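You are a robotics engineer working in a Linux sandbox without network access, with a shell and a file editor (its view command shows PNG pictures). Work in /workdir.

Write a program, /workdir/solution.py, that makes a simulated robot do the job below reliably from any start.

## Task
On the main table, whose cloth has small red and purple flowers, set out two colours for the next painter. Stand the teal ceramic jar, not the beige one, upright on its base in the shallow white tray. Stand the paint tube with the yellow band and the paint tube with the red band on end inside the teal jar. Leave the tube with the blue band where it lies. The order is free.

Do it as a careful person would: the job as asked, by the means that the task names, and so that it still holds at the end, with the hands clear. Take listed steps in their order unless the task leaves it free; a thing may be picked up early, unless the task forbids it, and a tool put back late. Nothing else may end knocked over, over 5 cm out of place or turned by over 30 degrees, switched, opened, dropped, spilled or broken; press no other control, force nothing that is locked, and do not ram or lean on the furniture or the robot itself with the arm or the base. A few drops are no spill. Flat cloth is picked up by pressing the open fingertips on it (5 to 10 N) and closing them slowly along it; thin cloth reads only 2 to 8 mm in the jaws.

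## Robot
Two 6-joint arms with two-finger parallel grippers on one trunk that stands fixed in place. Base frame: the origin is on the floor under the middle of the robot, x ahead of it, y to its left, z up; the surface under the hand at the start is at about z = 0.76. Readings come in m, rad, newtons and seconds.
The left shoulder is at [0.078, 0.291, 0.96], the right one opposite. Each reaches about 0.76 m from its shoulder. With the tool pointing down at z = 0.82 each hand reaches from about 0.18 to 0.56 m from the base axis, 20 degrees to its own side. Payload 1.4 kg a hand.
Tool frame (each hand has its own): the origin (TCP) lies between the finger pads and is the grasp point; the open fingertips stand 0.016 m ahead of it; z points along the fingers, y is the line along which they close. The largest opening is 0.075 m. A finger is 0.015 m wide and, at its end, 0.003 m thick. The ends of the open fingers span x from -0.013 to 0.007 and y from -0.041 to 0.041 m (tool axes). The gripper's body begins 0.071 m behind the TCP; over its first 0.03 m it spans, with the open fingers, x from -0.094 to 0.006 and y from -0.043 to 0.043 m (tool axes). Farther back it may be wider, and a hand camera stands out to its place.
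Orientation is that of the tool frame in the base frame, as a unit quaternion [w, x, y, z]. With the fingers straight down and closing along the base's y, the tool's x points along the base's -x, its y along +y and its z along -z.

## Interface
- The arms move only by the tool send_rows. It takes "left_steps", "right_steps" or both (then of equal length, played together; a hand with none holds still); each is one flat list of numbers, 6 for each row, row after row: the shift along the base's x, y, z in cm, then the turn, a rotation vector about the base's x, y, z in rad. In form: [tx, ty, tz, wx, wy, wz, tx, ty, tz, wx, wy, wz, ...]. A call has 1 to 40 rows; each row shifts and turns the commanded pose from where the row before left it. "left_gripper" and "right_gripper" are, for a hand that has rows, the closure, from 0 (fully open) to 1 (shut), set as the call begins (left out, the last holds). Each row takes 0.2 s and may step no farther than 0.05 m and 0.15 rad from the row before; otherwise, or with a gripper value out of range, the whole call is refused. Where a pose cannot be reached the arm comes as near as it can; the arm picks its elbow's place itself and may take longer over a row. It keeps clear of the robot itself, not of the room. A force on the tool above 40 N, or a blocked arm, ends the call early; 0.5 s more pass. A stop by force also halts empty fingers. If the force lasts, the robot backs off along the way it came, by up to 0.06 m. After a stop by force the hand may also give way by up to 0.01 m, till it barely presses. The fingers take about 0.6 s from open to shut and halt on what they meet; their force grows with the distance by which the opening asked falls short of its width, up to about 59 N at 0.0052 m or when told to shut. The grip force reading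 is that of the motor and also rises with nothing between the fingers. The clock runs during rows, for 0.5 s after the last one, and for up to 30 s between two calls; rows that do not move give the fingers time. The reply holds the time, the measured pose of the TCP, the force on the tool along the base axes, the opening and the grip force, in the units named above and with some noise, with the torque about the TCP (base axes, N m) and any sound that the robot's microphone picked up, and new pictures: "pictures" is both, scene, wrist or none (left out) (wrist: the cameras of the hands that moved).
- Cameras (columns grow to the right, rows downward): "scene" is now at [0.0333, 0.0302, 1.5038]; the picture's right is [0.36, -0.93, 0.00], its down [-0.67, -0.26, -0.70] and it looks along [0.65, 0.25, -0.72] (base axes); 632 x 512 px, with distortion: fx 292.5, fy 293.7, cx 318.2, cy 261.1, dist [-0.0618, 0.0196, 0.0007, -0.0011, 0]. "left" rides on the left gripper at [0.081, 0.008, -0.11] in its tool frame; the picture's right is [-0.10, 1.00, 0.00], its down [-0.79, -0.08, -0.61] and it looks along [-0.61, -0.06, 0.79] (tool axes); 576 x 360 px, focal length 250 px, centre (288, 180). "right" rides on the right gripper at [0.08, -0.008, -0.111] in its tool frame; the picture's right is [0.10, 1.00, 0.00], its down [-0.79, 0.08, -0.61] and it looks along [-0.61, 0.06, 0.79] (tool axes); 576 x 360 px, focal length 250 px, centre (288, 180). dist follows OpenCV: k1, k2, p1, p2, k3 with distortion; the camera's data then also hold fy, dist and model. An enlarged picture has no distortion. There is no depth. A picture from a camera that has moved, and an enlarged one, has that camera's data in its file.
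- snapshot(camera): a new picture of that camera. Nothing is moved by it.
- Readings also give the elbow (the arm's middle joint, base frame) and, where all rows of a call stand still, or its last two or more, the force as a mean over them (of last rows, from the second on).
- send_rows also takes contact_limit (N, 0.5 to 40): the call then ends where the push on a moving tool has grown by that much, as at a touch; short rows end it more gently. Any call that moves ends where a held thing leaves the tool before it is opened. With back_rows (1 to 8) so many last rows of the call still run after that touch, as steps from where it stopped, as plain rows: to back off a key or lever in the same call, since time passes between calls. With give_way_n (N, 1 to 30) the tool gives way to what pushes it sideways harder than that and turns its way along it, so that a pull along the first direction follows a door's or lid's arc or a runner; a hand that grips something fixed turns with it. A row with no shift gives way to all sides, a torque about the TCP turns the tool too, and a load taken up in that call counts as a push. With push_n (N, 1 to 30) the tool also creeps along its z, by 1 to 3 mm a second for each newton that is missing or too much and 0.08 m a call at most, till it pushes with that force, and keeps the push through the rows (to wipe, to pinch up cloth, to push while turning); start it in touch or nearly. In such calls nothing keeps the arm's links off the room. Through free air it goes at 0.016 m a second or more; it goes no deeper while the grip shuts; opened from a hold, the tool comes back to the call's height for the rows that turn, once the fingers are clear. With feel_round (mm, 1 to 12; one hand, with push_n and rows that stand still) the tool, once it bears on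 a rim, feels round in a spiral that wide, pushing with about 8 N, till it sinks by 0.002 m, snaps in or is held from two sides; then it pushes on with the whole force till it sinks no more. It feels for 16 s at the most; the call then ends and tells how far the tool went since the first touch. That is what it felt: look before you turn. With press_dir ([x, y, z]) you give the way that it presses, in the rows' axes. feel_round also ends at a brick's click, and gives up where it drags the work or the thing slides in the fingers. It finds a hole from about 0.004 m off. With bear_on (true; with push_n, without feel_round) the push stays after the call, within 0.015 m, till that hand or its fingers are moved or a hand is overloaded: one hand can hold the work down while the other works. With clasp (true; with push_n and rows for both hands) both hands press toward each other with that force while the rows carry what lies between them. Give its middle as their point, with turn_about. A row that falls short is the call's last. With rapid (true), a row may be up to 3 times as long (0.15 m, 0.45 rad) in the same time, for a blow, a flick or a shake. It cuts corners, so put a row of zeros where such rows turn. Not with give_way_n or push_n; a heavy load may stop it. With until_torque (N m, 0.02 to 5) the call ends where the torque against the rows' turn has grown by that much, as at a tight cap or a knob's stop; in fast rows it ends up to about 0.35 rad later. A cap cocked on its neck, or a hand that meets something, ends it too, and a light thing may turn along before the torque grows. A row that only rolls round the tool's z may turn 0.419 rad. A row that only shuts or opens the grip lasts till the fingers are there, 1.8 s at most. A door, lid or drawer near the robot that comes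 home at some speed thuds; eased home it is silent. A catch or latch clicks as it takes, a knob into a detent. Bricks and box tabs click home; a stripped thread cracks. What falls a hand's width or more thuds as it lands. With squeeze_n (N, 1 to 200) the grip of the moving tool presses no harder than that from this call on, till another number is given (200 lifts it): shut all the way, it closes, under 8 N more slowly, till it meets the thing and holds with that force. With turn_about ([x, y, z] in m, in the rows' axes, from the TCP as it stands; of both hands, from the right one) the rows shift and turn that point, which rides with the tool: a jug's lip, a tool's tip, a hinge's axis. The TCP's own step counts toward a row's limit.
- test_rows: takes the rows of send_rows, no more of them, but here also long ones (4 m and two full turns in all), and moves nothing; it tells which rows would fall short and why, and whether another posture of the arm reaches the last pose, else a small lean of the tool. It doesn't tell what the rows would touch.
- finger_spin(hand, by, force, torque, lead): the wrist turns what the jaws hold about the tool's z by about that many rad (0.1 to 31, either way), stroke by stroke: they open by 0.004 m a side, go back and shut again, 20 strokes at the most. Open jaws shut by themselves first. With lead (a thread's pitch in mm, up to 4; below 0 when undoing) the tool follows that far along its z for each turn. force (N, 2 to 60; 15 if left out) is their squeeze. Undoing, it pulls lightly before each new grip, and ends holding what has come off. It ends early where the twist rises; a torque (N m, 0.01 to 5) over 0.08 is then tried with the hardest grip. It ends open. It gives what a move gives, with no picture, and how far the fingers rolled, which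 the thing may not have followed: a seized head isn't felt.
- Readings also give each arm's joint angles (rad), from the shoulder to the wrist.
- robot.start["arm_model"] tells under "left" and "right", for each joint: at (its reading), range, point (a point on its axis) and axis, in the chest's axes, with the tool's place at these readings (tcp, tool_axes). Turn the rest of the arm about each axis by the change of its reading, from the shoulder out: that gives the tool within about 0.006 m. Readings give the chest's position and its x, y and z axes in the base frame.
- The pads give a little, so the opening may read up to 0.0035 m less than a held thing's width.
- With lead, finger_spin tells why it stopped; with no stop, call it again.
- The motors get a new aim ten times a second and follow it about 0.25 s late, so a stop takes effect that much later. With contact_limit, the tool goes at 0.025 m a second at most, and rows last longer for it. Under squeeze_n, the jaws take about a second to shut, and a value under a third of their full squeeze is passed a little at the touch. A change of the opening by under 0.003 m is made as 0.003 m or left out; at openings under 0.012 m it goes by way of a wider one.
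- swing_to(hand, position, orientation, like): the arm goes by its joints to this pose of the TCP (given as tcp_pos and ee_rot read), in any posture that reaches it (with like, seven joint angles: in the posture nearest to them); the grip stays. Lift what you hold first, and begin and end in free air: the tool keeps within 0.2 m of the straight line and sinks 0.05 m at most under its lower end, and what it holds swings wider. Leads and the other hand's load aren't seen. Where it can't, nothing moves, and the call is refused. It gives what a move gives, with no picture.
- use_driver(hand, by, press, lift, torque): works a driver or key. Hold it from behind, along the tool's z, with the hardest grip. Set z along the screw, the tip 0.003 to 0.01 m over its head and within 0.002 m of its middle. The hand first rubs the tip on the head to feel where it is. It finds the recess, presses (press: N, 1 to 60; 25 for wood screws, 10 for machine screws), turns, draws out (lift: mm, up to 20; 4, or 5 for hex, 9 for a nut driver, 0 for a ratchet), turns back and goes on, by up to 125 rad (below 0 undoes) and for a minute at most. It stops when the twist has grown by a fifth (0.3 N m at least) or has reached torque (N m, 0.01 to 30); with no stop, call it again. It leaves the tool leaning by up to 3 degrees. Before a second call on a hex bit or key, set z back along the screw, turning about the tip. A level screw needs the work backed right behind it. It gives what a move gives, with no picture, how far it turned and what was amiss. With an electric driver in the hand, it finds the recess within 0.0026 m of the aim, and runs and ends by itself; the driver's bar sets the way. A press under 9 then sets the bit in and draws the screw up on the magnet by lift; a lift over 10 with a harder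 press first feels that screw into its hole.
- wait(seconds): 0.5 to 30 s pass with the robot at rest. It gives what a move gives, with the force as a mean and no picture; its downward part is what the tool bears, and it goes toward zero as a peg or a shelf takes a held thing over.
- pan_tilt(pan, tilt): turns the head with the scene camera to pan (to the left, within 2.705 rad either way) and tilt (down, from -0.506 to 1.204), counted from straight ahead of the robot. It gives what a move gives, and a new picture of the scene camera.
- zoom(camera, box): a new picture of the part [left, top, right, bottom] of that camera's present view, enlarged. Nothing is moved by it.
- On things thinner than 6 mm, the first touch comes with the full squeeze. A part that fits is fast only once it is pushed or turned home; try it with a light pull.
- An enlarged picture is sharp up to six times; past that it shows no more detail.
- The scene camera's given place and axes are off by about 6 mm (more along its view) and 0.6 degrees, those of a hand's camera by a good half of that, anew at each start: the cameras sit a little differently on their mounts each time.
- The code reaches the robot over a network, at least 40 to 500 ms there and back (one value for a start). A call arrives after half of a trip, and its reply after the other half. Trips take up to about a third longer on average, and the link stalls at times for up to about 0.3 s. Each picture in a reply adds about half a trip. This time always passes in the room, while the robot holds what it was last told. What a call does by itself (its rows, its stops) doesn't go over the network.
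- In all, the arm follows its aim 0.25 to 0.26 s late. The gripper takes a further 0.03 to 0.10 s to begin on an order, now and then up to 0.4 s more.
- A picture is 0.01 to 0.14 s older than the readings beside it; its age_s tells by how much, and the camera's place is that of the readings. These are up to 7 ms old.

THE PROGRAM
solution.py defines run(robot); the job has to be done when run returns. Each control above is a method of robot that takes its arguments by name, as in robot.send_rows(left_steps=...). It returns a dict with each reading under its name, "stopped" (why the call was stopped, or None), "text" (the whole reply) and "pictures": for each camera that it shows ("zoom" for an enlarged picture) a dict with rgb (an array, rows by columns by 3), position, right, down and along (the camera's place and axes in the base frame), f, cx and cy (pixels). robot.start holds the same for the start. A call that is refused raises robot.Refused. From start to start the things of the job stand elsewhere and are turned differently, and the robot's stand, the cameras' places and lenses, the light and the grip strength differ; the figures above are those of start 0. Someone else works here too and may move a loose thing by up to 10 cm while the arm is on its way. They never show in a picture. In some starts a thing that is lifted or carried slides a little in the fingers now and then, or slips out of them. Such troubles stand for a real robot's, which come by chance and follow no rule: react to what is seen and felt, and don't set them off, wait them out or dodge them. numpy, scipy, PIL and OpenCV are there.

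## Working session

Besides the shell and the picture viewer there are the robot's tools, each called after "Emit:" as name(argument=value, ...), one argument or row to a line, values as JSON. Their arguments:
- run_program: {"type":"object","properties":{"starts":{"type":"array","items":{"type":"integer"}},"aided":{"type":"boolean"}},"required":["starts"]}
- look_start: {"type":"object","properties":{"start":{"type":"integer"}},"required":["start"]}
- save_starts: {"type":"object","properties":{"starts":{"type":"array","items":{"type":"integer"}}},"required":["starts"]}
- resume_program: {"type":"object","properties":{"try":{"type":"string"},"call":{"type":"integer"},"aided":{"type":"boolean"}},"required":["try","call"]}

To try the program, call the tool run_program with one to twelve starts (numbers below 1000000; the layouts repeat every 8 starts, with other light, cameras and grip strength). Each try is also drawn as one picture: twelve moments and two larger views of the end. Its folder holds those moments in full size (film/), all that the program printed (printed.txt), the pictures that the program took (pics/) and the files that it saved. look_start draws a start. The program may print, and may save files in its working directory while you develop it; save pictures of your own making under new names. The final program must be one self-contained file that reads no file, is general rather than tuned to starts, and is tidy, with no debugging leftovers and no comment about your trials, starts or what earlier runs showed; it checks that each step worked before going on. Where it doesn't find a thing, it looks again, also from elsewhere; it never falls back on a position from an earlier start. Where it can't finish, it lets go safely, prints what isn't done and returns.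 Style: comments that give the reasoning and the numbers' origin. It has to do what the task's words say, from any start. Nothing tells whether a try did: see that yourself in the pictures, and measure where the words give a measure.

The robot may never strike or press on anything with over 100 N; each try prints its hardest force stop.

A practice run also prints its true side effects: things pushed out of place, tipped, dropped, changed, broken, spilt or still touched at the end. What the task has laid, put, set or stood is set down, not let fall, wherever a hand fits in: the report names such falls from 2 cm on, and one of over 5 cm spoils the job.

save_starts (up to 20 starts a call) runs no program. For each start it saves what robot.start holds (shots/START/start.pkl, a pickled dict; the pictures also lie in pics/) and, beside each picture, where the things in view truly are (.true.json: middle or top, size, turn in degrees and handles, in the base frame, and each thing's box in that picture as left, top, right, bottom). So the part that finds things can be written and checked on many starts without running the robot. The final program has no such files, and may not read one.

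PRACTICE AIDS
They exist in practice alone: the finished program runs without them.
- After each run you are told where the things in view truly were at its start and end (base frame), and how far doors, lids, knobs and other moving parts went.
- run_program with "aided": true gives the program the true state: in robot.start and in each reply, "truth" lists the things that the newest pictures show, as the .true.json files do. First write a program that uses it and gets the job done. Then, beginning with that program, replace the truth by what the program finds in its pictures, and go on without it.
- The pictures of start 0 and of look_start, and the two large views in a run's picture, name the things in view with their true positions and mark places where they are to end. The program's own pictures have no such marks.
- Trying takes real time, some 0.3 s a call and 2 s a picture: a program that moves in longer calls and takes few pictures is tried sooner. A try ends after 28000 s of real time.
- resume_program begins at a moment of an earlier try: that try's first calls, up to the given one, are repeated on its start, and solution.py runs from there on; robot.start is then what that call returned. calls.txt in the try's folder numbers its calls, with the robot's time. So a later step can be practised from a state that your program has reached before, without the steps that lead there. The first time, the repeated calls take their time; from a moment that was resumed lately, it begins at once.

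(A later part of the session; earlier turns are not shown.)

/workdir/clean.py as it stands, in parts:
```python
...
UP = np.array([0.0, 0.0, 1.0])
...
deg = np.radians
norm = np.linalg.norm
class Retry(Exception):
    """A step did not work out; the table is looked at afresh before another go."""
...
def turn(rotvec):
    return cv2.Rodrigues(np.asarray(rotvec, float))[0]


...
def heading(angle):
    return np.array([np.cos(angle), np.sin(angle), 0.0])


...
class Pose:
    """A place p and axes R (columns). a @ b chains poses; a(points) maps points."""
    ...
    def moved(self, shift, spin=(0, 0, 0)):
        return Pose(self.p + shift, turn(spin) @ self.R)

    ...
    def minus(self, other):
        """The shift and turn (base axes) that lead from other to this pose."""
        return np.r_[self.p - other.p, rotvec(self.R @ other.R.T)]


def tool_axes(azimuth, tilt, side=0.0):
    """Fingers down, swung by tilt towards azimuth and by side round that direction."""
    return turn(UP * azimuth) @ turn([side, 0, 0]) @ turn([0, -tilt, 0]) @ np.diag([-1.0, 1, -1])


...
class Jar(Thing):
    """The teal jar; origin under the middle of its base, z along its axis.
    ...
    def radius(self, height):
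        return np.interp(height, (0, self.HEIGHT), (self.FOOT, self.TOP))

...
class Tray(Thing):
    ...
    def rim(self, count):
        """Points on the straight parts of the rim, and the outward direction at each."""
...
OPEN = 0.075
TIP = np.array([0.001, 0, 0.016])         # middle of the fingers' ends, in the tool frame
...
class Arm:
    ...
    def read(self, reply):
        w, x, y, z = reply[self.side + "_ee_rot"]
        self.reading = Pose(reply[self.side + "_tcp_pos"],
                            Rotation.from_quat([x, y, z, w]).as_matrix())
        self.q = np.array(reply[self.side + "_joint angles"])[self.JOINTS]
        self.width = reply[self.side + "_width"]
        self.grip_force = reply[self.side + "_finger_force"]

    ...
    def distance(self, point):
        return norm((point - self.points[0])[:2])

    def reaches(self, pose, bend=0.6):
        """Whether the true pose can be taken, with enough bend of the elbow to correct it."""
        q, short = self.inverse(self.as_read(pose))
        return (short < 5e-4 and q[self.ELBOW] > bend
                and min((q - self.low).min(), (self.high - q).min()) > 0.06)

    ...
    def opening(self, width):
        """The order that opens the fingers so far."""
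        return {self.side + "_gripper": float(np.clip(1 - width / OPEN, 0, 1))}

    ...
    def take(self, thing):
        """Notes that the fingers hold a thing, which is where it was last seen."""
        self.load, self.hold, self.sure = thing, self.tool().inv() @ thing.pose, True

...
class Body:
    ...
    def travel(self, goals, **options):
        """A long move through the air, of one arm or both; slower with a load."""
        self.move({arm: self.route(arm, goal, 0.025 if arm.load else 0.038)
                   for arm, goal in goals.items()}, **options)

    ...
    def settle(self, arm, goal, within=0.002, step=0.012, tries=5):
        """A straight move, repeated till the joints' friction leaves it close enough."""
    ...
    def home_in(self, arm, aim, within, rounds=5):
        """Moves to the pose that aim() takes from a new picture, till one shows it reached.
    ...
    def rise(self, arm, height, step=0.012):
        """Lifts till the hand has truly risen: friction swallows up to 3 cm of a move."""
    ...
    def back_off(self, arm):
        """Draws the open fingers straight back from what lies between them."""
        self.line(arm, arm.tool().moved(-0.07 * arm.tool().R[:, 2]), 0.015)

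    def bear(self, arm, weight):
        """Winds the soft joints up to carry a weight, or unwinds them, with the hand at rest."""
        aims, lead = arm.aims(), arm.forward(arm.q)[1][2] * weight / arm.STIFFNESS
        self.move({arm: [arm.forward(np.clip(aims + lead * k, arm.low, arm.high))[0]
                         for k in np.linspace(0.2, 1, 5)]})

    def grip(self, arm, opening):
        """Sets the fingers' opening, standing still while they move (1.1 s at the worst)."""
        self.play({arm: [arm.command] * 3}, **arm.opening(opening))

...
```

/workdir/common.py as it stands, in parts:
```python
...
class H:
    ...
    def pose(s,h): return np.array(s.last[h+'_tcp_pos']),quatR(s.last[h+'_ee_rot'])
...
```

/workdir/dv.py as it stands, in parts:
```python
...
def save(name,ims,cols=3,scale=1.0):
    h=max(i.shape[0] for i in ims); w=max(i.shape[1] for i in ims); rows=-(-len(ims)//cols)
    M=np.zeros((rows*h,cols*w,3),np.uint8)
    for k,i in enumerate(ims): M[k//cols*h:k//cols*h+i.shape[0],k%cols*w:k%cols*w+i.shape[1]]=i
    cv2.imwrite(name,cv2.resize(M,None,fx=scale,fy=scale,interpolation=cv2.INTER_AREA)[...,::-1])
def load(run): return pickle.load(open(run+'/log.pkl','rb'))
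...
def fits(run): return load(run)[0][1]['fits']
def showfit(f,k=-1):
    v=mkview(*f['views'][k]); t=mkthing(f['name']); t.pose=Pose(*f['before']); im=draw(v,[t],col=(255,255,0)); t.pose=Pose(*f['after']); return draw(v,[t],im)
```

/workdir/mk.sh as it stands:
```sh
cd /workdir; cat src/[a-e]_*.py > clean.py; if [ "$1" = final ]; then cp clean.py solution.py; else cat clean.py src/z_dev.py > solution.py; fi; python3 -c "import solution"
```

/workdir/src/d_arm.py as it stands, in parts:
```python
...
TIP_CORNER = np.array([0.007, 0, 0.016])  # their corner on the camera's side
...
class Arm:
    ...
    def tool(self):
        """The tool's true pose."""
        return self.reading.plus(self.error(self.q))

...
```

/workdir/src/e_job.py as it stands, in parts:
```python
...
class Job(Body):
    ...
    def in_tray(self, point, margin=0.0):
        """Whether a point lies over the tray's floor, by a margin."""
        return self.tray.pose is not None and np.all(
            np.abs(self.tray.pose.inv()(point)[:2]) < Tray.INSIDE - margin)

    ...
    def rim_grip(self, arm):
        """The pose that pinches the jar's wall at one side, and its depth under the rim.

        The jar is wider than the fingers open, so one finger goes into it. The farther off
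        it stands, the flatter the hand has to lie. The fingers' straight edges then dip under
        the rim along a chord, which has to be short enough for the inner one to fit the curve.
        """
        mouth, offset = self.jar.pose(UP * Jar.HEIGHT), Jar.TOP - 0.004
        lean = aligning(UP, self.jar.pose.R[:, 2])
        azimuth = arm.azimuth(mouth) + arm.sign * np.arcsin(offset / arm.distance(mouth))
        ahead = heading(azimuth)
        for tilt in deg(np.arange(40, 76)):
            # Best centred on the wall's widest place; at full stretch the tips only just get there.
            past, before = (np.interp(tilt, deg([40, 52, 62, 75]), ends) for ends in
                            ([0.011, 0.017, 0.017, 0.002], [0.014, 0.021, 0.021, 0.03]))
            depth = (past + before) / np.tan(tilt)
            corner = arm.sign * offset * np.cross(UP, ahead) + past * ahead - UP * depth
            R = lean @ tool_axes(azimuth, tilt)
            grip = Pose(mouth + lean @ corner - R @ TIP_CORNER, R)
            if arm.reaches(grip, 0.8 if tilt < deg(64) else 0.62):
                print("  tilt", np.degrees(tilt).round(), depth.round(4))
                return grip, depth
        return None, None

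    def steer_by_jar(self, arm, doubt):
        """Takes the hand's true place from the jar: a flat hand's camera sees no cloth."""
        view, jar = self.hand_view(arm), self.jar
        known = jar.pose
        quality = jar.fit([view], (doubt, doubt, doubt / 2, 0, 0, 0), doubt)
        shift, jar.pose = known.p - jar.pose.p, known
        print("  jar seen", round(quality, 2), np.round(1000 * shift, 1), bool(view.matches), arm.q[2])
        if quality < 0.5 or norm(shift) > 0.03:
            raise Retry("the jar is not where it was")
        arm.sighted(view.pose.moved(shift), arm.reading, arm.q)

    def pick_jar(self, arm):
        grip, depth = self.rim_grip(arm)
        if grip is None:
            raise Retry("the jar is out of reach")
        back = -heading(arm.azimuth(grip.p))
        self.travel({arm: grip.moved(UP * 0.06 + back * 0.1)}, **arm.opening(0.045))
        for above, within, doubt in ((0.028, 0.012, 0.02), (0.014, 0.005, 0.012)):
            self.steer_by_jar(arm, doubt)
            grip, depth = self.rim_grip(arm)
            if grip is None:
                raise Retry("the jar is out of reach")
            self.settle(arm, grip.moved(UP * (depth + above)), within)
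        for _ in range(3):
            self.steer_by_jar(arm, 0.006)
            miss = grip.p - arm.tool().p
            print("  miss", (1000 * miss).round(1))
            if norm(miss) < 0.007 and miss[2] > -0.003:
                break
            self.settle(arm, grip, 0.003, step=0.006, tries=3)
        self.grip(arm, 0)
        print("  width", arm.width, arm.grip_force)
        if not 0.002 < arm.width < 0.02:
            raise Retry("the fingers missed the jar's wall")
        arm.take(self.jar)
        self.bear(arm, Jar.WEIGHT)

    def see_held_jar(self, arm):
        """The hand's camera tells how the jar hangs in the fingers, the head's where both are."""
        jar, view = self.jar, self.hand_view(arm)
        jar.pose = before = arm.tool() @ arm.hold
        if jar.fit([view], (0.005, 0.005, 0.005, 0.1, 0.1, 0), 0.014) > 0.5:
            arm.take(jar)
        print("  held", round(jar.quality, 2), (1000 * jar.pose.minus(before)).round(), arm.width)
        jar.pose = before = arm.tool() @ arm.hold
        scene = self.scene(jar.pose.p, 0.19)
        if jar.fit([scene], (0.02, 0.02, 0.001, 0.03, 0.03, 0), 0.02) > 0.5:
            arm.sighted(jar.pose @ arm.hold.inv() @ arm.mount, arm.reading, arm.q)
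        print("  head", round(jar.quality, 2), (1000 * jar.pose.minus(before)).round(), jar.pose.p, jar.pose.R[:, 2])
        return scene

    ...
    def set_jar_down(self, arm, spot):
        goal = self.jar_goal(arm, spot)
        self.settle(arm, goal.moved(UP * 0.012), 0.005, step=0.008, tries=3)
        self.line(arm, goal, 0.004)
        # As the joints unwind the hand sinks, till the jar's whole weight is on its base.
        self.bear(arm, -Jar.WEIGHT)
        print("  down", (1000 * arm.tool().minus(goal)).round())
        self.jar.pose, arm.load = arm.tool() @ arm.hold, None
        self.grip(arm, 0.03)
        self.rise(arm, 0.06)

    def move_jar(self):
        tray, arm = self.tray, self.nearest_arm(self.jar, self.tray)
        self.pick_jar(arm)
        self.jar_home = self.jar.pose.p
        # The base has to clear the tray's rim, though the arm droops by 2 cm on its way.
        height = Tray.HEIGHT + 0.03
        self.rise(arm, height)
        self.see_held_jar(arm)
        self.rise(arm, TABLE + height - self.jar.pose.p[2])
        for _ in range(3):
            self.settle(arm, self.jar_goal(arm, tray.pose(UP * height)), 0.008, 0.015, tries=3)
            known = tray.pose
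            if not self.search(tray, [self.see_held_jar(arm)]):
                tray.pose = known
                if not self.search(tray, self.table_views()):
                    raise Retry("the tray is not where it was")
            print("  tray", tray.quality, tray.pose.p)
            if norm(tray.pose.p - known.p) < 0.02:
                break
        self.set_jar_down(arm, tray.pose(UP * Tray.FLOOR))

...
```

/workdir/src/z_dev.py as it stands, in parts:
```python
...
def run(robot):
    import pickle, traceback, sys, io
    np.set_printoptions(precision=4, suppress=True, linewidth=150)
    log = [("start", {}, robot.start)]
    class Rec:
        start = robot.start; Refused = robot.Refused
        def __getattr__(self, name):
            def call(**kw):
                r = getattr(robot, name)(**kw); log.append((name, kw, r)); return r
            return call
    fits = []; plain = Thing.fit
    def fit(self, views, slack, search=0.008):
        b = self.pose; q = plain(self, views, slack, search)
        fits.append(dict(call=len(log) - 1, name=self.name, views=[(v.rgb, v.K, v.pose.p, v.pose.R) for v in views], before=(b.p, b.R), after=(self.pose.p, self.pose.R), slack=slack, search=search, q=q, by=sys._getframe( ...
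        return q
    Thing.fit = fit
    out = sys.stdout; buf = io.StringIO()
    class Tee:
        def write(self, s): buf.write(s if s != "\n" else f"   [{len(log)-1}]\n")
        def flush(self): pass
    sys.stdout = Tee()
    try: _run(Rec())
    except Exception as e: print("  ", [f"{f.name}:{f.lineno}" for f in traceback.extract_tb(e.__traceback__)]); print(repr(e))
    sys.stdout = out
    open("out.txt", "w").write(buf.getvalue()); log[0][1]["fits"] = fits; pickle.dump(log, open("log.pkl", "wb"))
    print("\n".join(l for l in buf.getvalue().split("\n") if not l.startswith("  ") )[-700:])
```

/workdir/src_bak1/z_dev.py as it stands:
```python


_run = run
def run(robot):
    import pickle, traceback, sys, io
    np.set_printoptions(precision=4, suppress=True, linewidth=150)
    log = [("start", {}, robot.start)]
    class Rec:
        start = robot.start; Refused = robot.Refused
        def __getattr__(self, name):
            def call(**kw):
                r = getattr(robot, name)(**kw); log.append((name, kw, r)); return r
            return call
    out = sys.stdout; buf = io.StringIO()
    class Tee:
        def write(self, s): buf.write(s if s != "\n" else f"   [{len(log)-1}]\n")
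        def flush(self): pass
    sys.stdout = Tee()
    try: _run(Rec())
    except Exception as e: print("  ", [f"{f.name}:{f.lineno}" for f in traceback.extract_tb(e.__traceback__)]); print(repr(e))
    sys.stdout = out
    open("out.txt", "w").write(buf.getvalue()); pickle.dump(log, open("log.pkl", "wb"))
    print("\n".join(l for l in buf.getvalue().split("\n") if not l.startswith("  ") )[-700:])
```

```bash
cd /workdir && sed -n 24,32p runs/070_start13/calls.txt | cut -c1-150 && python3 - <<'EOF'
p='src/z_dev.py'; s=open(p).read()
s=s.replace('''    log = [("start", {}, robot.start)]
    class Rec:
        start = robot.start; Refused = robot.Refused
        def __getattr__(self, name):
            def call(**kw):
                r = getattr(robot, name)(**kw); log.append((name, kw, r)); return r
''','''    old = pickle.load(open(f"/workdir/runs/{RESUME[0]}/log.pkl", "rb"))[:RESUME[1] + 1] if RESUME else []
    log = [("start", {}, old[0][2] if old else robot.start)]
    class Rec:
        start = log[0][2]; Refused = robot.Refused
        def __getattr__(self, name):
            def call(**kw):
                if len(log) < len(old):
                    assert old[len(log)][0] == name, (len(log), name)
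                    r = old[len(log)][2]
                else: r = getattr(robot, name)(**kw)
                log.append((name, kw, r)); return r
''')
open(p,'w').write(s)
open('mk.sh','w').write('''cd /workdir; cat src/[a-e]_*.py > clean.py
if [ "$1" = final ]; then cp clean.py solution.py
else cat clean.py src/z_dev.py > solution.py
  if [ "$1" = resume ]; then echo "RESUME = ('$2', $3)" >> solution.py; else echo "RESUME = None" >> solution.py; fi
  if [ -n "$EXTRA" ]; then cat $EXTRA >> solution.py; fi
fi; python3 -c "import solution"
''')

p='src/e_job.py'; s=open(p).read()
s=s.replace('''    def see_held_jar(self, arm):''','''    def outer_grip(self, arm):
        """The pose that pinches the jar from outside with the very tips, where it is 70 mm wide."""
        azimuth, height = arm.azimuth(self.jar.pose.p), Jar.HEIGHT - 0.016
        short = np.sqrt(self.jar.radius(height) ** 2 - 0.035 ** 2)
        tips = self.jar.pose(UP * height) - short * heading(azimuth)
        for bend, tilt in itertools.product((0.8, 0.62, 0.5), deg(np.arange(70, 89, 2))):
            R = tool_axes(azimuth, tilt)
            if arm.reaches(Pose(tips - R @ TIP, R), bend):
                print("  outer", bend, np.degrees(tilt).round())
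                return Pose(tips - R @ TIP, R)
        raise Retry("the jar is out of reach")

    def draw_jar_near(self, arm):
        """Brings a jar that is too far off for a hold on its rim within reach of one."""
        back = -heading(arm.azimuth(self.jar.pose.p))
        self.travel({arm: self.outer_grip(arm).moved(UP * 0.01 + back * 0.08)}, **arm.opening(OPEN))
        for short, within, doubt in ((0.035, 0.008, 0.02), (0.012, 0.003, 0.012), (0.004, 0.003, 0.006)):
            self.steer_by_jar(arm, doubt)
            self.settle(arm, self.outer_grip(arm).moved(back * short), within, 0.006)

        def aim():
            self.steer_by_jar(arm, 0.006)
            return self.outer_grip(arm)

        self.home_in(arm, aim, 0.003, rounds=3)
        self.grip(arm, 0)
        print("  width", arm.width, arm.grip_force)
        if arm.width < 0.05:
            raise Retry("the fingers slid off the jar")
        arm.take(self.jar)
        self.bear(arm, Jar.WEIGHT)
        spot = self.jar.pose.p + back * (arm.distance(self.jar.pose.p) - 0.73)
        self.rise(arm, 0.015)
        self.see_held_jar(arm)
        self.set_jar_down(arm, spot)

    def see_held_jar(self, arm):''')
s=s.replace('''        self.grip(arm, 0.03)
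        self.rise(arm, 0.06)
''','''        if arm.width < 0.02:
            self.grip(arm, 0.03)
            self.rise(arm, 0.06)
        else:
            self.grip(arm, OPEN)
            self.back_off(arm)
''')
s=s.replace('''        self.pick_jar(arm)
        self.jar_home''','''        if self.rim_grip(arm)[0] is None:
            return self.draw_jar_near(arm)
        self.pick_jar(arm)
        self.jar_home''')
open(p,'w').write(s)
open('x_stop.py','w').write('''
_mj = Job.move_jar
def _move_jar(self):
    _mj(self)
    if self.in_tray(self.jar.pose.p): raise SystemError("stop")
Job.move_jar = _move_jar
''')
EOF
EXTRA=x_stop.py bash mk.sh resume 070_start13 30
```

```text
24 48.3 s send_rows
25 48.4 s snapshot
26 50.1 s wait
27 56.6 s send_rows
28 56.7 s zoom
29 56.8 s zoom
30 56.9 s zoom
31 57.0 s zoom
32 61.0 s wait
```

Emit:
resume_program(
  try="070_start13",
  call=30,
)

```text
start 13: the program ran to its end; ended at 167 s after 78 calls; force stops 0; side effects: none; picture: runs/071_start13/film.png
truly, at the start (base frame, m): brush jar middle [0.78, 0.21, 0.825], turned 90.0 degrees; white paint tray top [0.58, 0.21, 0.763], turned 90.0 degrees; lemon yellow paint tube middle [0.518, 0.0, 0.771], turned -174.0 degrees; cadmium red paint tube middle [0.518, -0.05, 0.771], turned 178.0 degrees; ultramarine paint tube middle [0.518, -0.1, 0.771], turned 170.0 degrees; paint tray middle [0.58, 0.21, 0.772], turned 90.0 degrees; drawing pencil middle [0.52, -0.29, 0.764], turned 110.0 degrees
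truly, at the end (base frame, m): brush jar middle [0.868, 0.265, 0.825], turned 94.0 degrees; white paint tray top [0.58, 0.21, 0.763], turned 90.0 degrees; lemon yellow paint tube middle [0.518, 0.0, 0.771], turned -174.0 degrees; brush jar top [0.868, 0.265, 0.764], turned 94.0 degrees; cadmium red paint tube middle [0.518, -0.05, 0.771], turned 178.0 degrees; drawing pencil middle [0.52, -0.29, 0.764], turned 110.0 degrees; paper sign middle [0.54, -0.59, 0.76], its own corners [[0.658, -0.451, 0.76], [0.448, -0.433, 0.76], [0.422, -0.729, 0.76], [0.632, -0.747, 0.76]], 100% lying open
Setback: the jar is not where it was   [25]
Setback: the fingers slid off the jar   [44]
Setback: the jar is out of reach   [53]
Setback: the jar is out of reach   [58]
Setback: the jar is out of reach   [63]
Setback: the jar is out of reach   [68]
Setback: the jar is out of reach   [73]
Setback: the jar is out of reach   [78]
Setback: the jar is out of reach   [83]
Setback: the jar is out of reach   [88]
Setback: the jar is out of reach   [93]
Setback: the jar is out of reach   [98]
Setback: the jar is out of reach   [103]
Setback: the jar is out of reach   [108]
Not done   [108]
```

```bash
cd /workdir && grep -v route runs/071_start13/out.txt | sed -n 9,34p | cut -c1-130; python3 -c "
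from dv import *
F=[f for f in fits('runs/071_start13') if f['by']=='steer_by_jar' and f['call']>30]
save('v.png',[showfit(f) for f in F],3,0.7)
"
```

```text
  jar seen 0.88 [-4.7 -3.8  4.7] False 1.48   [23]
  tilt 67.0 0.0152   [23]
  jar seen 0.51 [ 23.3 -37.1 -13.1] False 0.572   [25]
Setback: the jar is not where it was   [25]
  recover left None 0.045 [0.7749 0.228  0.9364]   [26]
  recover right None 0.075 [ 0.2511 -0.4701  0.9995]   [26]
  survey tea [823. 243. 826.] 3 0.80; whi [573. 193. 772.] 89 0.90; yel [504. -14. 769.] -175 0.97; red [504. -62. 769.] 177 0.97;
  outer 0.8 74.0   [31]
  jar seen 0.94 [-17.2   2.9  -6.6] False 1.506   [33]
  outer 0.8 86.0   [33]
  jar seen 0.9 [15.8 -2.7  5.6] False 1.152   [35]
  outer 0.8 76.0   [35]
  jar seen 0.94 [-3.9 -1.5 -0.6] False 0.984   [37]
  outer 0.8 78.0   [37]
  jar seen 0.98 [-3.3  0.8  0.1] False 0.88   [39]
  outer 0.8 80.0   [39]
  off [-7.9  1.9 -0.8]   [39]
  jar seen 0.95 [-4.   0.9 -2.4] False 0.831   [41]
  outer 0.8 84.0   [41]
  off [-3.7  1.3 -1.2]   [41]
  jar seen 0.91 [-2.1  0.6 -1.2] False 0.852   [43]
  outer 0.8 84.0   [43]
  off [-1.3  0.9  0.5]   [43]
  width 0.0 35.8   [44]
Setback: the fingers slid off the jar   [44]
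  recover left None 0.0 [0.7813 0.2443 0.8784]   [45]
```

View /workdir/v.png

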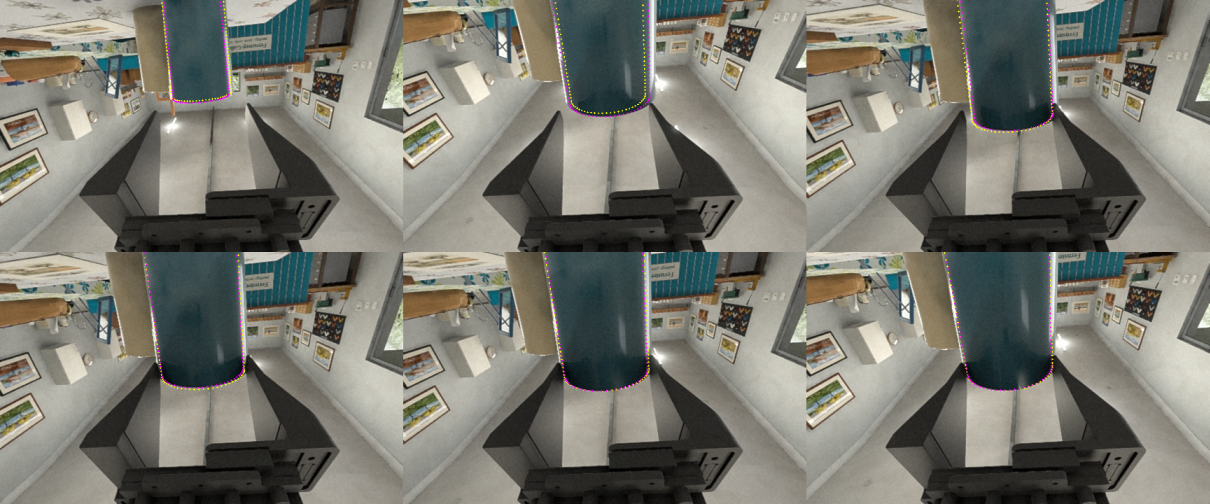

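```bash
cd /workdir && cat > solution.py <<'EOF'
import numpy as np
z=[0]*6
def run(robot):
    def show(r):
        t=[t for t in r.get('truth',[]) if 'jar' in t['name']]
        print(r['left_width'],r['left_finger_force'],r['left_force'],r['left_tcp_pos'],[{k:v for k,v in x.items() if k in('centre','middle','tilt')} for x in t][:1])
    r=robot.send_rows(left_steps=z*3,pictures='scene'); show(r); print([t for t in r['truth'] if 'jar' in t['name']])
    for k in range(5):
        r=robot.send_rows(left_steps=z*4,left_gripper=1-(r['left_width']-0.0022)/0.075,pictures='scene'); show(r)
EOF
```

```text
(no output)
```

Emit:
resume_program(
  try="071_start13",
  call=13,
  aided=true,
)

```text
start 13: the program ran to its end; ended at 32 s after 6 calls; force stops 0; side effects: none; picture: runs/072_start13/film.png
truly, at the start (base frame, m): brush jar middle [0.78, 0.21, 0.825], turned 90.0 degrees; white paint tray top [0.58, 0.21, 0.763], turned 90.0 degrees; lemon yellow paint tube middle [0.518, 0.0, 0.771], turned -174.0 degrees; cadmium red paint tube middle [0.518, -0.05, 0.771], turned 178.0 degrees; ultramarine paint tube middle [0.518, -0.1, 0.771], turned 170.0 degrees; paint tray middle [0.58, 0.21, 0.772], turned 90.0 degrees; drawing pencil middle [0.52, -0.29, 0.764], turned 110.0 degrees
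truly, at the end (base frame, m): brush jar middle [0.78, 0.21, 0.825], turned 90.0 degrees; white paint tray top [0.58, 0.21, 0.763], turned 90.0 degrees; lemon yellow paint tube middle [0.518, 0.0, 0.771], turned -174.0 degrees; brush jar top [0.78, 0.21, 0.764], turned 90.0 degrees; cadmium red paint tube middle [0.518, -0.05, 0.771], turned 178.0 degrees; ultramarine paint tube middle [0.518, -0.1, 0.771], turned 170.0 degrees; paint tray middle [0.58, 0.21, 0.772], turned 90.0 degrees; drawing pencil middle [0.52, -0.29, 0.764], turned 110.0 degrees; silk flower sprig middle [0.72, 0.0, 0.78], turned 100.0 degrees; red ink pad middle [0.74, -0.23, 0.767], turned 90.0 degrees; price card middle [0.68, -0.39, 0.76], turned 90.0 degrees
0.075 0.1 [2.4, -0.5, 0.5] [0.4514, 0.1366, 0.9637] [{'centre': [0.78, 0.21, 0.825], 'tilt': 0}]
[{'name': 'brush jar', 'centre': [0.78, 0.21, 0.825], 'size': [0.09, 0.088, 0.13], 'yaw': 90.0, 'tilt': 0, 'foot_top_z': [0.76, 0.89]}]
0.075 0.1 [2.7, 0.0, 0.5] [0.4514, 0.1365, 0.9637] [{'centre': [0.78, 0.21, 0.825], 'tilt': 0}]
0.075 0.1 [1.9, -0.6, 0.9] [0.4513, 0.1365, 0.9637] [{'centre': [0.78, 0.21, 0.825], 'tilt': 0}]
0.075 0.0 [3.0, -1.4, 1.3] [0.4513, 0.1365, 0.9638] [{'centre': [0.78, 0.21, 0.825], 'tilt': 0}]
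0.075 0.1 [3.2, -0.4, 1.4] [0.4513, 0.1364, 0.9638] [{'centre': [0.78, 0.21, 0.825], 'tilt': 0}]
0.075 0.0 [3.0, -0.2, 1.0] [0.4512, 0.1364, 0.9638] [{'centre': [0.78, 0.21, 0.825], 'tilt': 0}]
```

```bash
cd /workdir && head -5 runs/071_start13/calls.txt; grep -n "" runs/071_start13/calls.txt | sed -n 10,16p
```

```text
1 3.4 s send_rows
2 8.2 s send_rows
3 9.4 s pan_tilt
4 9.5 s zoom
5 9.6 s zoom
10:10 19.4 s snapshot
11:11 19.7 s snapshot
12:12 22.2 s send_rows
13:13 23.3 s wait
14:14 23.3 s snapshot
15:15 23.6 s snapshot
16:16 29.6 s send_rows
```

Emit:
resume_program(
  try="071_start13",
  call=43,
  aided=true,
)

```text
start 13: the program ran to its end; ended at 99 s after 6 calls; force stops 0; side effects: brush jar is still touched; picture: runs/073_start13/film.png
truly, at the start (base frame, m): brush jar middle [0.78, 0.21, 0.825], turned 90.0 degrees; white paint tray top [0.58, 0.21, 0.763], turned 90.0 degrees; lemon yellow paint tube middle [0.518, 0.0, 0.771], turned -174.0 degrees; cadmium red paint tube middle [0.518, -0.05, 0.771], turned 178.0 degrees; ultramarine paint tube middle [0.518, -0.1, 0.771], turned 170.0 degrees; paint tray middle [0.58, 0.21, 0.772], turned 90.0 degrees; drawing pencil middle [0.52, -0.29, 0.764], turned 110.0 degrees
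truly, at the end (base frame, m): brush jar middle [0.846, 0.262, 0.83], turned 87.0 degrees; white paint tray top [0.58, 0.21, 0.763], turned 90.0 degrees; lemon yellow paint tube middle [0.518, 0.0, 0.771], turned -174.0 degrees; brush jar top [0.837, 0.264, 0.77], turned 87.0 degrees; cadmium red paint tube middle [0.518, -0.05, 0.771], turned 178.0 degrees; brush jar middle [0.926, 0.185, 0.825], turned 90.0 degrees; paint tray middle [0.58, 0.21, 0.772], turned 90.0 degrees; silk flower sprig middle [0.72, 0.0, 0.78], turned 100.0 degrees; smudged mount middle [1.0, -0.01, 0.761], turned 93.0 degrees; drawing pencil middle [0.52, -0.29, 0.764], turned 110.0 degrees; paper sign middle [0.54, -0.59, 0.76], its own corners [[0.658, -0.451, 0.76], [0.448, -0.433, 0.76], [0.422, -0.729, 0.76], [0.632, -0.747, 0.76]], 100% lying open
0.075 0.0 [0.0, -0.2, 2.3] [0.8068, 0.2646, 0.8876] [{'centre': [0.841, 0.263, 0.828], 'tilt': 5}]
[{'name': 'brush jar', 'centre': [0.841, 0.263, 0.828], 'size': [0.09, 0.088, 0.13], 'yaw': 87.0, 'tilt': 5, 'foot_top_z': [0.759, 0.897]}, {'name': 'brush jar', 'top': [0.836, 0.265, 0.767], 'size': [0.051, 0.051], 'yaw': 87.0}, {'name': 'brush jar', 'centre': [0.926, 0.185, 0.825], 'size': [0.09, 0.088, 0.13], 'yaw': 90.0, 'tilt': 0, 'foot_top_z': [0.76, 0.89]}]
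0.0722 0.6 [1.6, -0.2, 1.2] [0.8068, 0.2647, 0.8875] [{'centre': [0.842, 0.263, 0.828], 'tilt': 6}]
0.0693 1.0 [0.6, 0.2, 0.4] [0.8067, 0.2645, 0.8874] [{'centre': [0.843, 0.263, 0.829], 'tilt': 6}]
0.0664 0.2 [-7.8, 0.1, 2.3] [0.8067, 0.2642, 0.8869] [{'centre': [0.844, 0.263, 0.829], 'tilt': 7}]
0.0635 0.8 [0.7, -0.4, 1.6] [0.8067, 0.2643, 0.8873] [{'centre': [0.845, 0.262, 0.83], 'tilt': 8}]
0.0606 0.9 [-7.6, 2.1, 1.1] [0.8067, 0.2641, 0.8871] [{'centre': [0.846, 0.262, 0.83], 'tilt': 9}]
```

```bash
cd /workdir && cp -r src src_bak2 && python3 - <<'EOF'
p='src/e_job.py'; s=open(p).read()
a=s.index('    def outer_grip'); b=s.index('    def see_held_jar')
s=s[:a]+s[b:]
s=s.replace('''        if arm.width < 0.02:
            self.grip(arm, 0.03)
            self.rise(arm, 0.06)
        else:
            self.grip(arm, OPEN)
            self.back_off(arm)
''','''        self.grip(arm, 0.03)
        self.rise(arm, 0.06)
''')
s=s.replace('''        if self.rim_grip(arm)[0] is None:
            return self.draw_jar_near(arm)
''','')
a=s.index('        for tilt in deg(np.arange(40, 76)):'); b=s.index('    def steer_by_jar')
s=s[:a]+'''        # Tilt, the chord's ends past and before the wall's widest place, and the elbow's least bend.
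        steps = [(40, 0.011, 0.014, 0.8), (52, 0.017, 0.021, 0.8), (62, 0.017, 0.021, 0.8),
                 (65, 0.014, 0.023, 0.62), (75, 0.002, 0.03, 0.62), (75, 0.002, 0.033, 0.47),
                 (76, -0.018, 0.036, 0.47)]
        for tilt, past, before, bend in np.vstack([np.linspace(a, b, 8)
                                                   for a, b in zip(steps, steps[1:])]):
            depth = (past + before) / np.tan(deg(tilt))
            corner = arm.sign * offset * np.cross(UP, ahead) + past * ahead - UP * depth
            R = lean @ tool_axes(azimuth, deg(tilt))
            grip = Pose(mouth + lean @ corner - R @ TIP_CORNER, R)
            if arm.reaches(grip, bend):
                print("  tilt", round(tilt), round(past, 4), round(bend, 2), depth.round(4))
                return grip, depth
        return None, None

'''+s[b:]
open(p,'w').write(s)
EOF
EXTRA=x_stop.py bash mk.sh resume 070_start13 30
```

```text
(no output)
```

Emit:
resume_program(
  try="070_start13",
  call=30,
)

```text
start 13: the program ran to its end; ended at 322 s after 134 calls; force stops 0; side effects: none; picture: runs/074_start13/film.png
truly, at the start (base frame, m): brush jar middle [0.78, 0.21, 0.825], turned 90.0 degrees; white paint tray top [0.58, 0.21, 0.763], turned 90.0 degrees; lemon yellow paint tube middle [0.518, 0.0, 0.771], turned -174.0 degrees; cadmium red paint tube middle [0.518, -0.05, 0.771], turned 178.0 degrees; ultramarine paint tube middle [0.518, -0.1, 0.771], turned 170.0 degrees; paint tray middle [0.58, 0.21, 0.772], turned 90.0 degrees; drawing pencil middle [0.52, -0.29, 0.764], turned 110.0 degrees
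truly, at the end (base frame, m): brush jar middle [0.575, 0.197, 0.829], turned 56.0 degrees; white paint tray top [0.58, 0.21, 0.763], turned 90.0 degrees; lemon yellow paint tube middle [0.518, 0.0, 0.771], turned -174.0 degrees; brush jar top [0.575, 0.197, 0.768], turned 56.0 degrees; cadmium red paint tube middle [0.518, -0.05, 0.771], turned 178.0 degrees; paint tray middle [0.58, 0.21, 0.772], turned 90.0 degrees; silk flower sprig middle [0.72, 0.0, 0.78], turned 100.0 degrees; brush jar middle [0.926, 0.185, 0.825], turned 90.0 degrees; drawing pencil middle [0.52, -0.29, 0.764], turned 110.0 degrees; paper sign middle [0.54, -0.59, 0.76], its own corners [[0.658, -0.451, 0.76], [0.448, -0.433, 0.76], [0.422, -0.729, 0.76], [0.632, -0.747, 0.76]], 100% lying open; ultramarine paint tube middle [0.518, -0.1, 0.771], turned 170.0 degrees
Setback: the jar is not where it was   [25]
Setback: the jar is not where it was   [33]
Setback: the jar is not where it was   [41]
Setback: the jar is not where it was   [49]
Setback: the jar is not where it was   [57]
Setback: the jar is not where it was   [65]
Setback: the jar is not where it was   [73]
Setback: a move ended early (stopped in row 5 (left hand): the arm was blocked; the commanded pose is now the measured one)   [91]
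Setback: the jar is not where it was   [107]
Setback: a move ended early (stopped in row 7 (left hand): the held thing left the tool; the commanded pose is now the measured one)   [128]
SystemError('stop')   [164]
```

```bash
cd /workdir && grep -v route runs/074_start13/out.txt | sed -n 16,50p | cut -c1-150
```

```text
  jar seen 0.47 [20.3 -9.1 -0.9] False 1.468   [33]
Setback: the jar is not where it was   [33]
  recover left None 0.045 [0.701  0.2867 0.9553]   [34]
  recover right None 0.075 [ 0.2507 -0.4702  0.9993]   [34]
  survey tea [823. 243. 826.] 25 0.80; whi [573. 193. 772.] 89 0.87; yel [504. -14. 769.] -175 0.97; red [504. -62. 769.] 177 0.97; blu [ 503. -111.  
  tilt 75 -0.0066 0.47 0.0072   [39]
  jar seen 0.48 [18.5 -8.  -1.2] False 1.463   [41]
Setback: the jar is not where it was   [41]
  recover left None 0.045 [0.7017 0.2858 0.9561]   [42]
  recover right None 0.075 [ 0.2506 -0.4702  0.9993]   [42]
  survey tea [823. 243. 826.] 48 0.80; whi [573. 193. 772.] 89 0.89; yel [504. -14. 769.] -175 0.96; red [504. -62. 769.] 177 0.97; blu [ 503. -111.  
  tilt 75 -0.0066 0.47 0.0072   [47]
  jar seen 0.48 [18.6 -8.3 -1.4] False 1.466   [49]
Setback: the jar is not where it was   [49]
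  recover left None 0.045 [0.7017 0.2858 0.9573]   [50]
  recover right None 0.075 [ 0.2505 -0.4701  0.9993]   [50]
  survey tea [823. 243. 826.] 70 0.80; whi [573. 193. 772.] 89 0.90; yel [504. -14. 769.] -175 0.97; red [504. -62. 769.] 177 0.97; blu [ 504. -111.  
  tilt 75 -0.0066 0.47 0.0072   [55]
  jar seen 0.48 [20.  -8.7 -1.1] False 1.468   [57]
Setback: the jar is not where it was   [57]
  recover left None 0.045 [0.7015 0.2865 0.9576]   [58]
  recover right None 0.075 [ 0.2504 -0.4701  0.9993]   [58]
  survey tea [823. 243. 826.] 93 0.80; whi [573. 193. 772.] 89 0.91; yel [504. -14. 769.] -175 0.96; red [504. -62. 769.] 177 0.97; blu [ 503. -111.  
  tilt 75 -0.0066 0.47 0.0072   [63]
  jar seen 0.49 [19.8 -8.5 -1.4] False 1.47   [65]
Setback: the jar is not where it was   [65]
  recover left None 0.045 [0.7007 0.2869 0.9558]   [66]
  recover right None 0.075 [ 0.2504 -0.47    0.9993]   [66]
  survey tea [823. 243. 826.] 115 0.79; whi [573. 193. 772.] 89 0.90; yel [504. -14. 769.] -175 0.96; red [504. -62. 769.] 177 0.97; blu [ 503. -111. 
  tilt 75 -0.0066 0.47 0.0072   [71]
  jar seen 0.46 [19.3 -8.5 -1.2] False 1.47   [73]
Setback: the jar is not where it was   [73]
  recover left None 0.045 [0.7011 0.2865 0.9562]   [74]
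  recover right None 0.075 [ 0.2503 -0.4696  0.9993]   [74]
  survey tea [823. 243. 826.] 138 0.81; whi [573. 193. 772.] 89 0.91; yel [504. -14. 769.] -175 0.96; red [504. -62. 769.] 177 0.97; blu [ 503. -111. 
```

```bash
cd /workdir && grep -v "route\|survey\|recover right" runs/074_start13/out.txt | sed -n 31,100p | cut -c1-130; python3 -c "
from dv import *
F=[f for f in fits('runs/074_start13') if f['by'] in('steer_by_jar','see_held_jar') and f['call']>70]
print([(f['call'],round(float(f['q']),2)) for f in F])
save('v.png',[showfit(f) for f in F if f['call'] in (73,81,90,107) or 118<f['call']<130][:9],3,0.7)
"
```

```text
  jar seen 0.46 [19.3 -8.5 -1.2] False 1.47   [73]
Setback: the jar is not where it was   [73]
  recover left None 0.045 [0.7011 0.2865 0.9562]   [74]
  tilt 75 -0.0066 0.47 0.0072   [79]
  jar seen 0.53 [20.2 -8.6 -1.4] False 1.463   [81]
  tilt 74 0.0037 0.62 0.0096   [81]
  jar seen 0.76 [-16.8   5.7  -6.7] False 0.538   [83]
  tilt 75 -0.0066 0.47 0.0072   [83]
  jar seen 0.81 [ 0.3  0.8 -0.1] False 0.503   [85]
  miss [  0.   -2.1 -20.2]   [85]
  jar seen 0.85 [-0.7  0.5  0.3] False 0.586   [87]
  miss [-0.6 -0.9 -1.2]   [87]
  width 0.0024 51.0   [88]
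  stopped stopped in row 5 (left hand): the arm was blocked; the commanded pose is now the measured one   [91]
Setback: a move ended early (stopped in row 5 (left hand): the arm was blocked; the commanded pose is now the measured one)   [91]
  recover left teal jar 0.0024 [0.772  0.2819 0.922 ]   [92]
  down [ -2.  14.   8.   1. -19.  36.]   [97]
  tilt 75 0.002 0.58 0.0088   [105]
  jar seen 0.82 [ 87.7 -36.4 -12.2] False 1.543   [107]
Setback: the jar is not where it was   [107]
  recover left None 0.0453 [0.7085 0.3081 0.9862]   [108]
  tilt 75 0.002 0.58 0.0088   [113]
  jar seen 0.62 [-21.1   5.6   3.3] False 1.531   [115]
  tilt 75 0.002 0.53 0.009   [115]
  jar seen 0.98 [-8.7  6.1 -2.1] False 0.564   [117]
  tilt 75 -0.0066 0.47 0.0072   [117]
  jar seen 0.95 [ 0.6 -1.7 -1.4] False 0.456   [121]
  miss [ -3.3   1.3 -21.6]   [121]
  jar seen 0.89 [ 0.2 -1.8 -2.4] False 0.569   [125]
  miss [-0.9  1.6  0.6]   [125]
  width 0.0022 51.1   [126]
  stopped stopped in row 7 (left hand): the held thing left the tool; the commanded pose is now the measured one   [128]
Setback: a move ended early (stopped in row 7 (left hand): the held thing left the tool; the commanded pose is now the measured on
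  recover left teal jar 0.0 [0.7783 0.3063 0.9977]   [129]
  tilt 75 0.002 0.62 0.0086   [135]
  jar seen 0.56 [ -0.4   1.  -23.4] False 1.517   [137]
  tilt 75 0.002 0.62 0.0086   [137]
  jar seen 0.66 [16.2 -8.4  8.2] False 0.546   [139]
  tilt 71 0.0071 0.62 0.0119   [139]
  jar seen 0.87 [-5.9  0.5 -1.1] False 0.559   [143]
  miss [  5.3  -1.  -26.9]   [143]
  jar seen 0.9 [-0.5  0.8  0.6] False 0.508   [146]
  miss [-2.  -1.8 -3.3]   [146]
  jar seen 0.85 [-0.3  1.8 -0.6] False 0.513   [148]
  miss [-1.  -2.4  1.5]   [148]
  width 0.0066 51.1   [149]
  held 0.87 [  0.   4.  -0.  35. -81.   0.] 0.0061   [153]
  head 0.72 [-3. -2.  0. -1. 28.  0.] [0.7661 0.2858 0.8162] [-0.0373 -0.0509  0.998 ]   [154]
  held 1.0 [ 0.  0. -0.  4.  1.  0.] 0.0061   [158]
  head 0.73 [  7.  -1.   6. -13.  66.   0.] [0.5843 0.1919 0.8291] [0.0479 0.0067 0.9988]   [159]
  tray 0.8 [0.573  0.1936 0.76  ]   [159]
  down [-5. -0. -9. -2. 17.  7.]   [162]
   ['run:1573', 'run:1543', 'work:1532', 'step:1493', '_move_jar:1583']   [164]
SystemError('stop')   [164]
[(73, 0.46), (81, 0.53), (83, 0.76), (85, 0.81), (87, 0.85), (107, 0.82), (115, 0.62), (117, 0.98), (121, 0.95), (125, 0.89), (137, 0.56), (139, 0.66), (143, 0.87), (146, 0.9), (148, 0.85), (153, 0.87), (154, 0.72), (158, 1.0), (159, 0.73)]
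```

View /workdir/v.png

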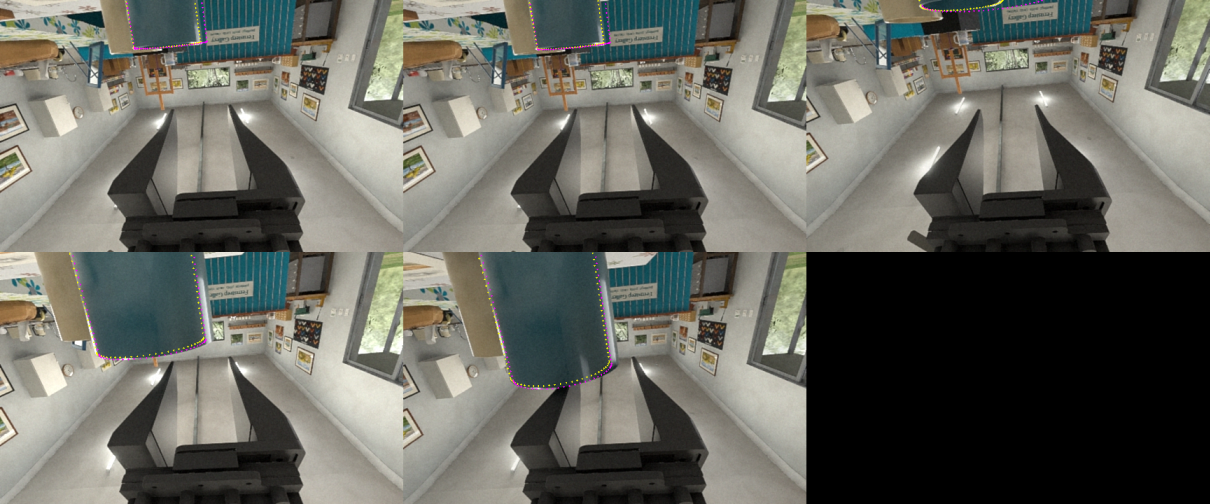

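```bash
cd /workdir && grep "survey" runs/074_start13/out.txt | cut -c1-40 | tail -5; python3 - <<'EOF'
p='src/e_job.py'; s=open(p).read()
a=s.index('    def pick_jar'); b=s.index('    def see_held_jar')
s=s[:a]+'''    def pinch_jar(self, arm):
        """Shuts the fingers on the jar's wall. Returns how deep they are under the rim."""
        grip, depth = self.rim_grip(arm)
        back = -heading(arm.azimuth(grip.p))
        # The first look is with a hand steep enough for its camera to show the whole jar.
        steeper = max(np.arccos(-grip.R[2, 2]) - deg(55), 0) * np.cross(back, UP)
        self.travel({arm: grip.moved(UP * 0.045 + back * 0.1, steeper)}, **arm.opening(0.045))
        for above, within, doubt in ((0.028, 0.012, 0.02), (0.014, 0.005, 0.02)):
            self.steer_by_jar(arm, doubt)
            grip, depth = self.rim_grip(arm)
            self.settle(arm, grip.moved(UP * (depth + above)), within)
        for _ in range(3):
            self.steer_by_jar(arm, 0.006)
            miss = grip.p - arm.tool().p
            print("  miss", (1000 * miss).round(1))
            if norm(miss) < 0.007 and miss[2] > -0.003:
                break
            self.settle(arm, grip, 0.003, step=0.006, tries=3)
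        self.grip(arm, 0)
        print("  width", arm.width, arm.grip_force)
        if not 0.001 < arm.width < 0.02:
            raise Retry("the fingers missed the jar's wall")
        return depth

    def drag_jar(self, arm):
        """Draws the jar 4 cm nearer, with its foot all but off the cloth; else it would tip."""
        back, start = -heading(arm.azimuth(arm.tool().p)), arm.tool()
        for way, lift in ((0.015, 0.008), (0.04, 0.008), (0.04, 0.002)):
            self.settle(arm, start.moved(back * way + UP * lift), 0.003, step=0.005, tries=3)
            r = self.robot.snapshot(camera="scene")
            print("  drag", (1000 * arm.tool().minus(start)).round(), arm.width, [(t["centre"], t["tilt"]) for t in r.get("truth", []) if "jar" in t["name"] and "centre" in t][:1])
        self.grip(arm, 0.03)
        self.rise(arm, 0.05)

'''+s[b:]
s=s.replace('''                return grip, depth
        return None, None
''','''                return grip, depth
        raise Retry("the jar is out of reach")
''')
s=s.replace('''        self.pick_jar(arm)
        self.jar_home = self.jar.pose.p
''','''        # The jar's weight levers it out of a shallow hold, such as a stretched arm has to take.
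        if self.pinch_jar(arm) < 0.011:
            return self.drag_jar(arm)
        arm.take(self.jar)
        self.bear(arm, Jar.WEIGHT)
        self.jar_home = self.jar.pose.p
''')
open(p,'w').write(s)
EOF
python3 -c "
import numpy as np
from dv import *
R=tool_axes(0,deg(75)); back=np.array([-1.,0,0]); print((turn(deg(20)*np.cross(back,UP))@R)[:,2])"
EXTRA=x_stop.py bash mk.sh resume 070_start13 30
```

```text
  survey tea [823. 243. 826.] 115 0.79; 
  survey tea [823. 243. 826.] 138 0.81; 
  survey tea [814. 269. 826.] -172 0.84;
  survey tea [814. 269. 826.] -135 0.82;
  survey tea [802. 282. 826.] -2 0.82; w
[ 0.8192  0.     -0.5736]
```

Emit:
resume_program(
  try="070_start13",
  call=30,
  aided=true,
)

```text
start 13: the program ran to its end; ended at 232 s after 87 calls; force stops 0; side effects: none; picture: runs/075_start13/film.png
truly, at the start (base frame, m): brush jar middle [0.78, 0.21, 0.825], turned 90.0 degrees; white paint tray top [0.58, 0.21, 0.763], turned 90.0 degrees; lemon yellow paint tube middle [0.518, 0.0, 0.771], turned -174.0 degrees; cadmium red paint tube middle [0.518, -0.05, 0.771], turned 178.0 degrees; ultramarine paint tube middle [0.518, -0.1, 0.771], turned 170.0 degrees; paint tray middle [0.58, 0.21, 0.772], turned 90.0 degrees; drawing pencil middle [0.52, -0.29, 0.764], turned 110.0 degrees
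truly, at the end (base frame, m): brush jar middle [0.586, 0.208, 0.829], turned 59.0 degrees; white paint tray top [0.58, 0.21, 0.763], turned 90.0 degrees; lemon yellow paint tube middle [0.518, 0.0, 0.771], turned -174.0 degrees; brush jar top [0.586, 0.208, 0.768], turned 59.0 degrees; cadmium red paint tube middle [0.518, -0.05, 0.771], turned 178.0 degrees; paint tray middle [0.58, 0.21, 0.772], turned 90.0 degrees; silk flower sprig middle [0.72, 0.0, 0.78], turned 100.0 degrees; brush jar middle [0.926, 0.185, 0.825], turned 90.0 degrees; drawing pencil middle [0.52, -0.29, 0.764], turned 110.0 degrees; paper sign middle [0.54, -0.59, 0.76], its own corners [[0.658, -0.451, 0.76], [0.448, -0.433, 0.76], [0.422, -0.729, 0.76], [0.632, -0.747, 0.76]], 100% lying open; ultramarine paint tube middle [0.518, -0.1, 0.771], turned 170.0 degrees
Setback: the jar is not where it was   [25]
Setback: a move ended early (stopped in row 6 (left hand): the arm was blocked (hand on something outside); the commanded pose is now the measured one)   [41]
Setback: the jar is not where it was   [79]
SystemError('stop')   [117]
```

```bash
cd /workdir && grep -v "route\|recover right" runs/075_start13/out.txt | sed -n 14,60p | cut -c1-120
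```

```text
  tilt 75 -0.0066 0.47 0.0072   [31]
  jar seen 0.78 [-6.   0.3  2.6] True 0.96   [33]
  tilt 75 -0.0066 0.47 0.0072   [33]
  jar seen 0.81 [ 4.2 -2.  -2.7] False 0.442   [35]
  tilt 75 -0.0037 0.47 0.0079   [35]
  jar seen 0.97 [-11.4   5.4  -2.9] False 0.459   [38]
  miss [ 10.2  -4.5 -20. ]   [38]
  stopped stopped in row 6 (left hand): the arm was blocked (hand on something outside); the commanded pose is now the m
Setback: a move ended early (stopped in row 6 (left hand): the arm was blocked (hand on something outside); the commande
  recover left None 0.045 [0.8012 0.2851 0.8922]   [42]
  survey tea [824. 244. 826.] 10 0.82; whi [573. 193. 772.] 89 0.88; yel [504. -14. 769.] -175 0.97; red [504. -62. 769.
  tilt 76 -0.0151 0.47 0.0051   [49]
  jar seen 0.75 [-6.5  0.4  2.7] True 0.993   [51]
  tilt 76 -0.0151 0.47 0.0051   [51]
  jar seen 0.96 [-0.4  3.1  1.2] False 0.475   [53]
  tilt 76 -0.0151 0.47 0.0051   [53]
  jar seen 0.95 [-0.2 -0.3 -1.9] False 0.536   [55]
  miss [  0.4   1.  -19. ]   [55]
  jar seen 0.88 [ 0.5 -1.2 -2. ] False 0.541   [58]
  miss [-1.5  1.4  2.6]   [58]
  width 0.0022 51.6   [59]
  drag [-16.   0.   2.  -2.  13.   1.] 0.0022 [([0.813, 0.26, 0.827], 3)]   [63]
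  drag [-42.   1.   4.   2.  15.  -1.] 0.0022 [([0.786, 0.26, 0.827], 3)]   [67]
  drag [-42.   1.   4.   2.  15.  -1.] 0.0022 [([0.786, 0.26, 0.827], 3)]   [68]
  survey tea [779. 241. 826.] 5 0.83; whi [573. 193. 772.] 89 0.88; yel [504. -14. 769.] -175 0.97; red [504. -62. 769.]
  tilt 69 0.0089 0.62 0.0132   [75]
  jar seen 0.82 [-4.7  0.2  2.4] True 1.192   [77]
  tilt 69 0.0089 0.62 0.0132   [77]
  jar seen 0.44 [11.8 -6.1 -5.3] False 0.588   [79]
Setback: the jar is not where it was   [79]
  recover left None 0.0453 [0.7763 0.2787 0.939 ]   [80]
  survey tea [779. 241. 826.] 27 0.83; whi [573. 193. 772.] 89 0.88; yel [504. -14. 769.] -175 0.96; red [504. -62. 769.
  tilt 69 0.0089 0.62 0.0132   [85]
  jar seen 0.8 [-4.7  0.1  2.5] True 1.201   [87]
  tilt 69 0.0089 0.62 0.0132   [87]
  jar seen 0.78 [ 9.1 -4.8  3.1] False 0.569   [89]
  tilt 68 0.0106 0.62 0.0145   [89]
  jar seen 0.83 [ 0.8 -3.7 -1.6] False 0.672   [93]
  miss [ -0.9   4.1 -24.2]   [93]
  jar seen 0.88 [ 1.2 -0.3  1.8] False 0.721   [97]
  miss [-3.  -0.7 -6.9]   [97]
  jar seen 0.88 [0.  0.4 0. ] False 0.744   [100]
  miss [-0.3 -0.9  2.2]   [100]
  width 0.0078 51.2   [101]
  held 0.85 [  2.   4.  -1.  46. -80.  -0.] 0.0069   [105]
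  head 0.74 [-5. -1. -3. -6. 15. -0.] [0.761  0.2482 0.8152] [-0.0584 -0.0567  0.9967]   [106]
  held 1.0 [-0. -1.  0. -4.  1.  0.] 0.0067   [110]
```

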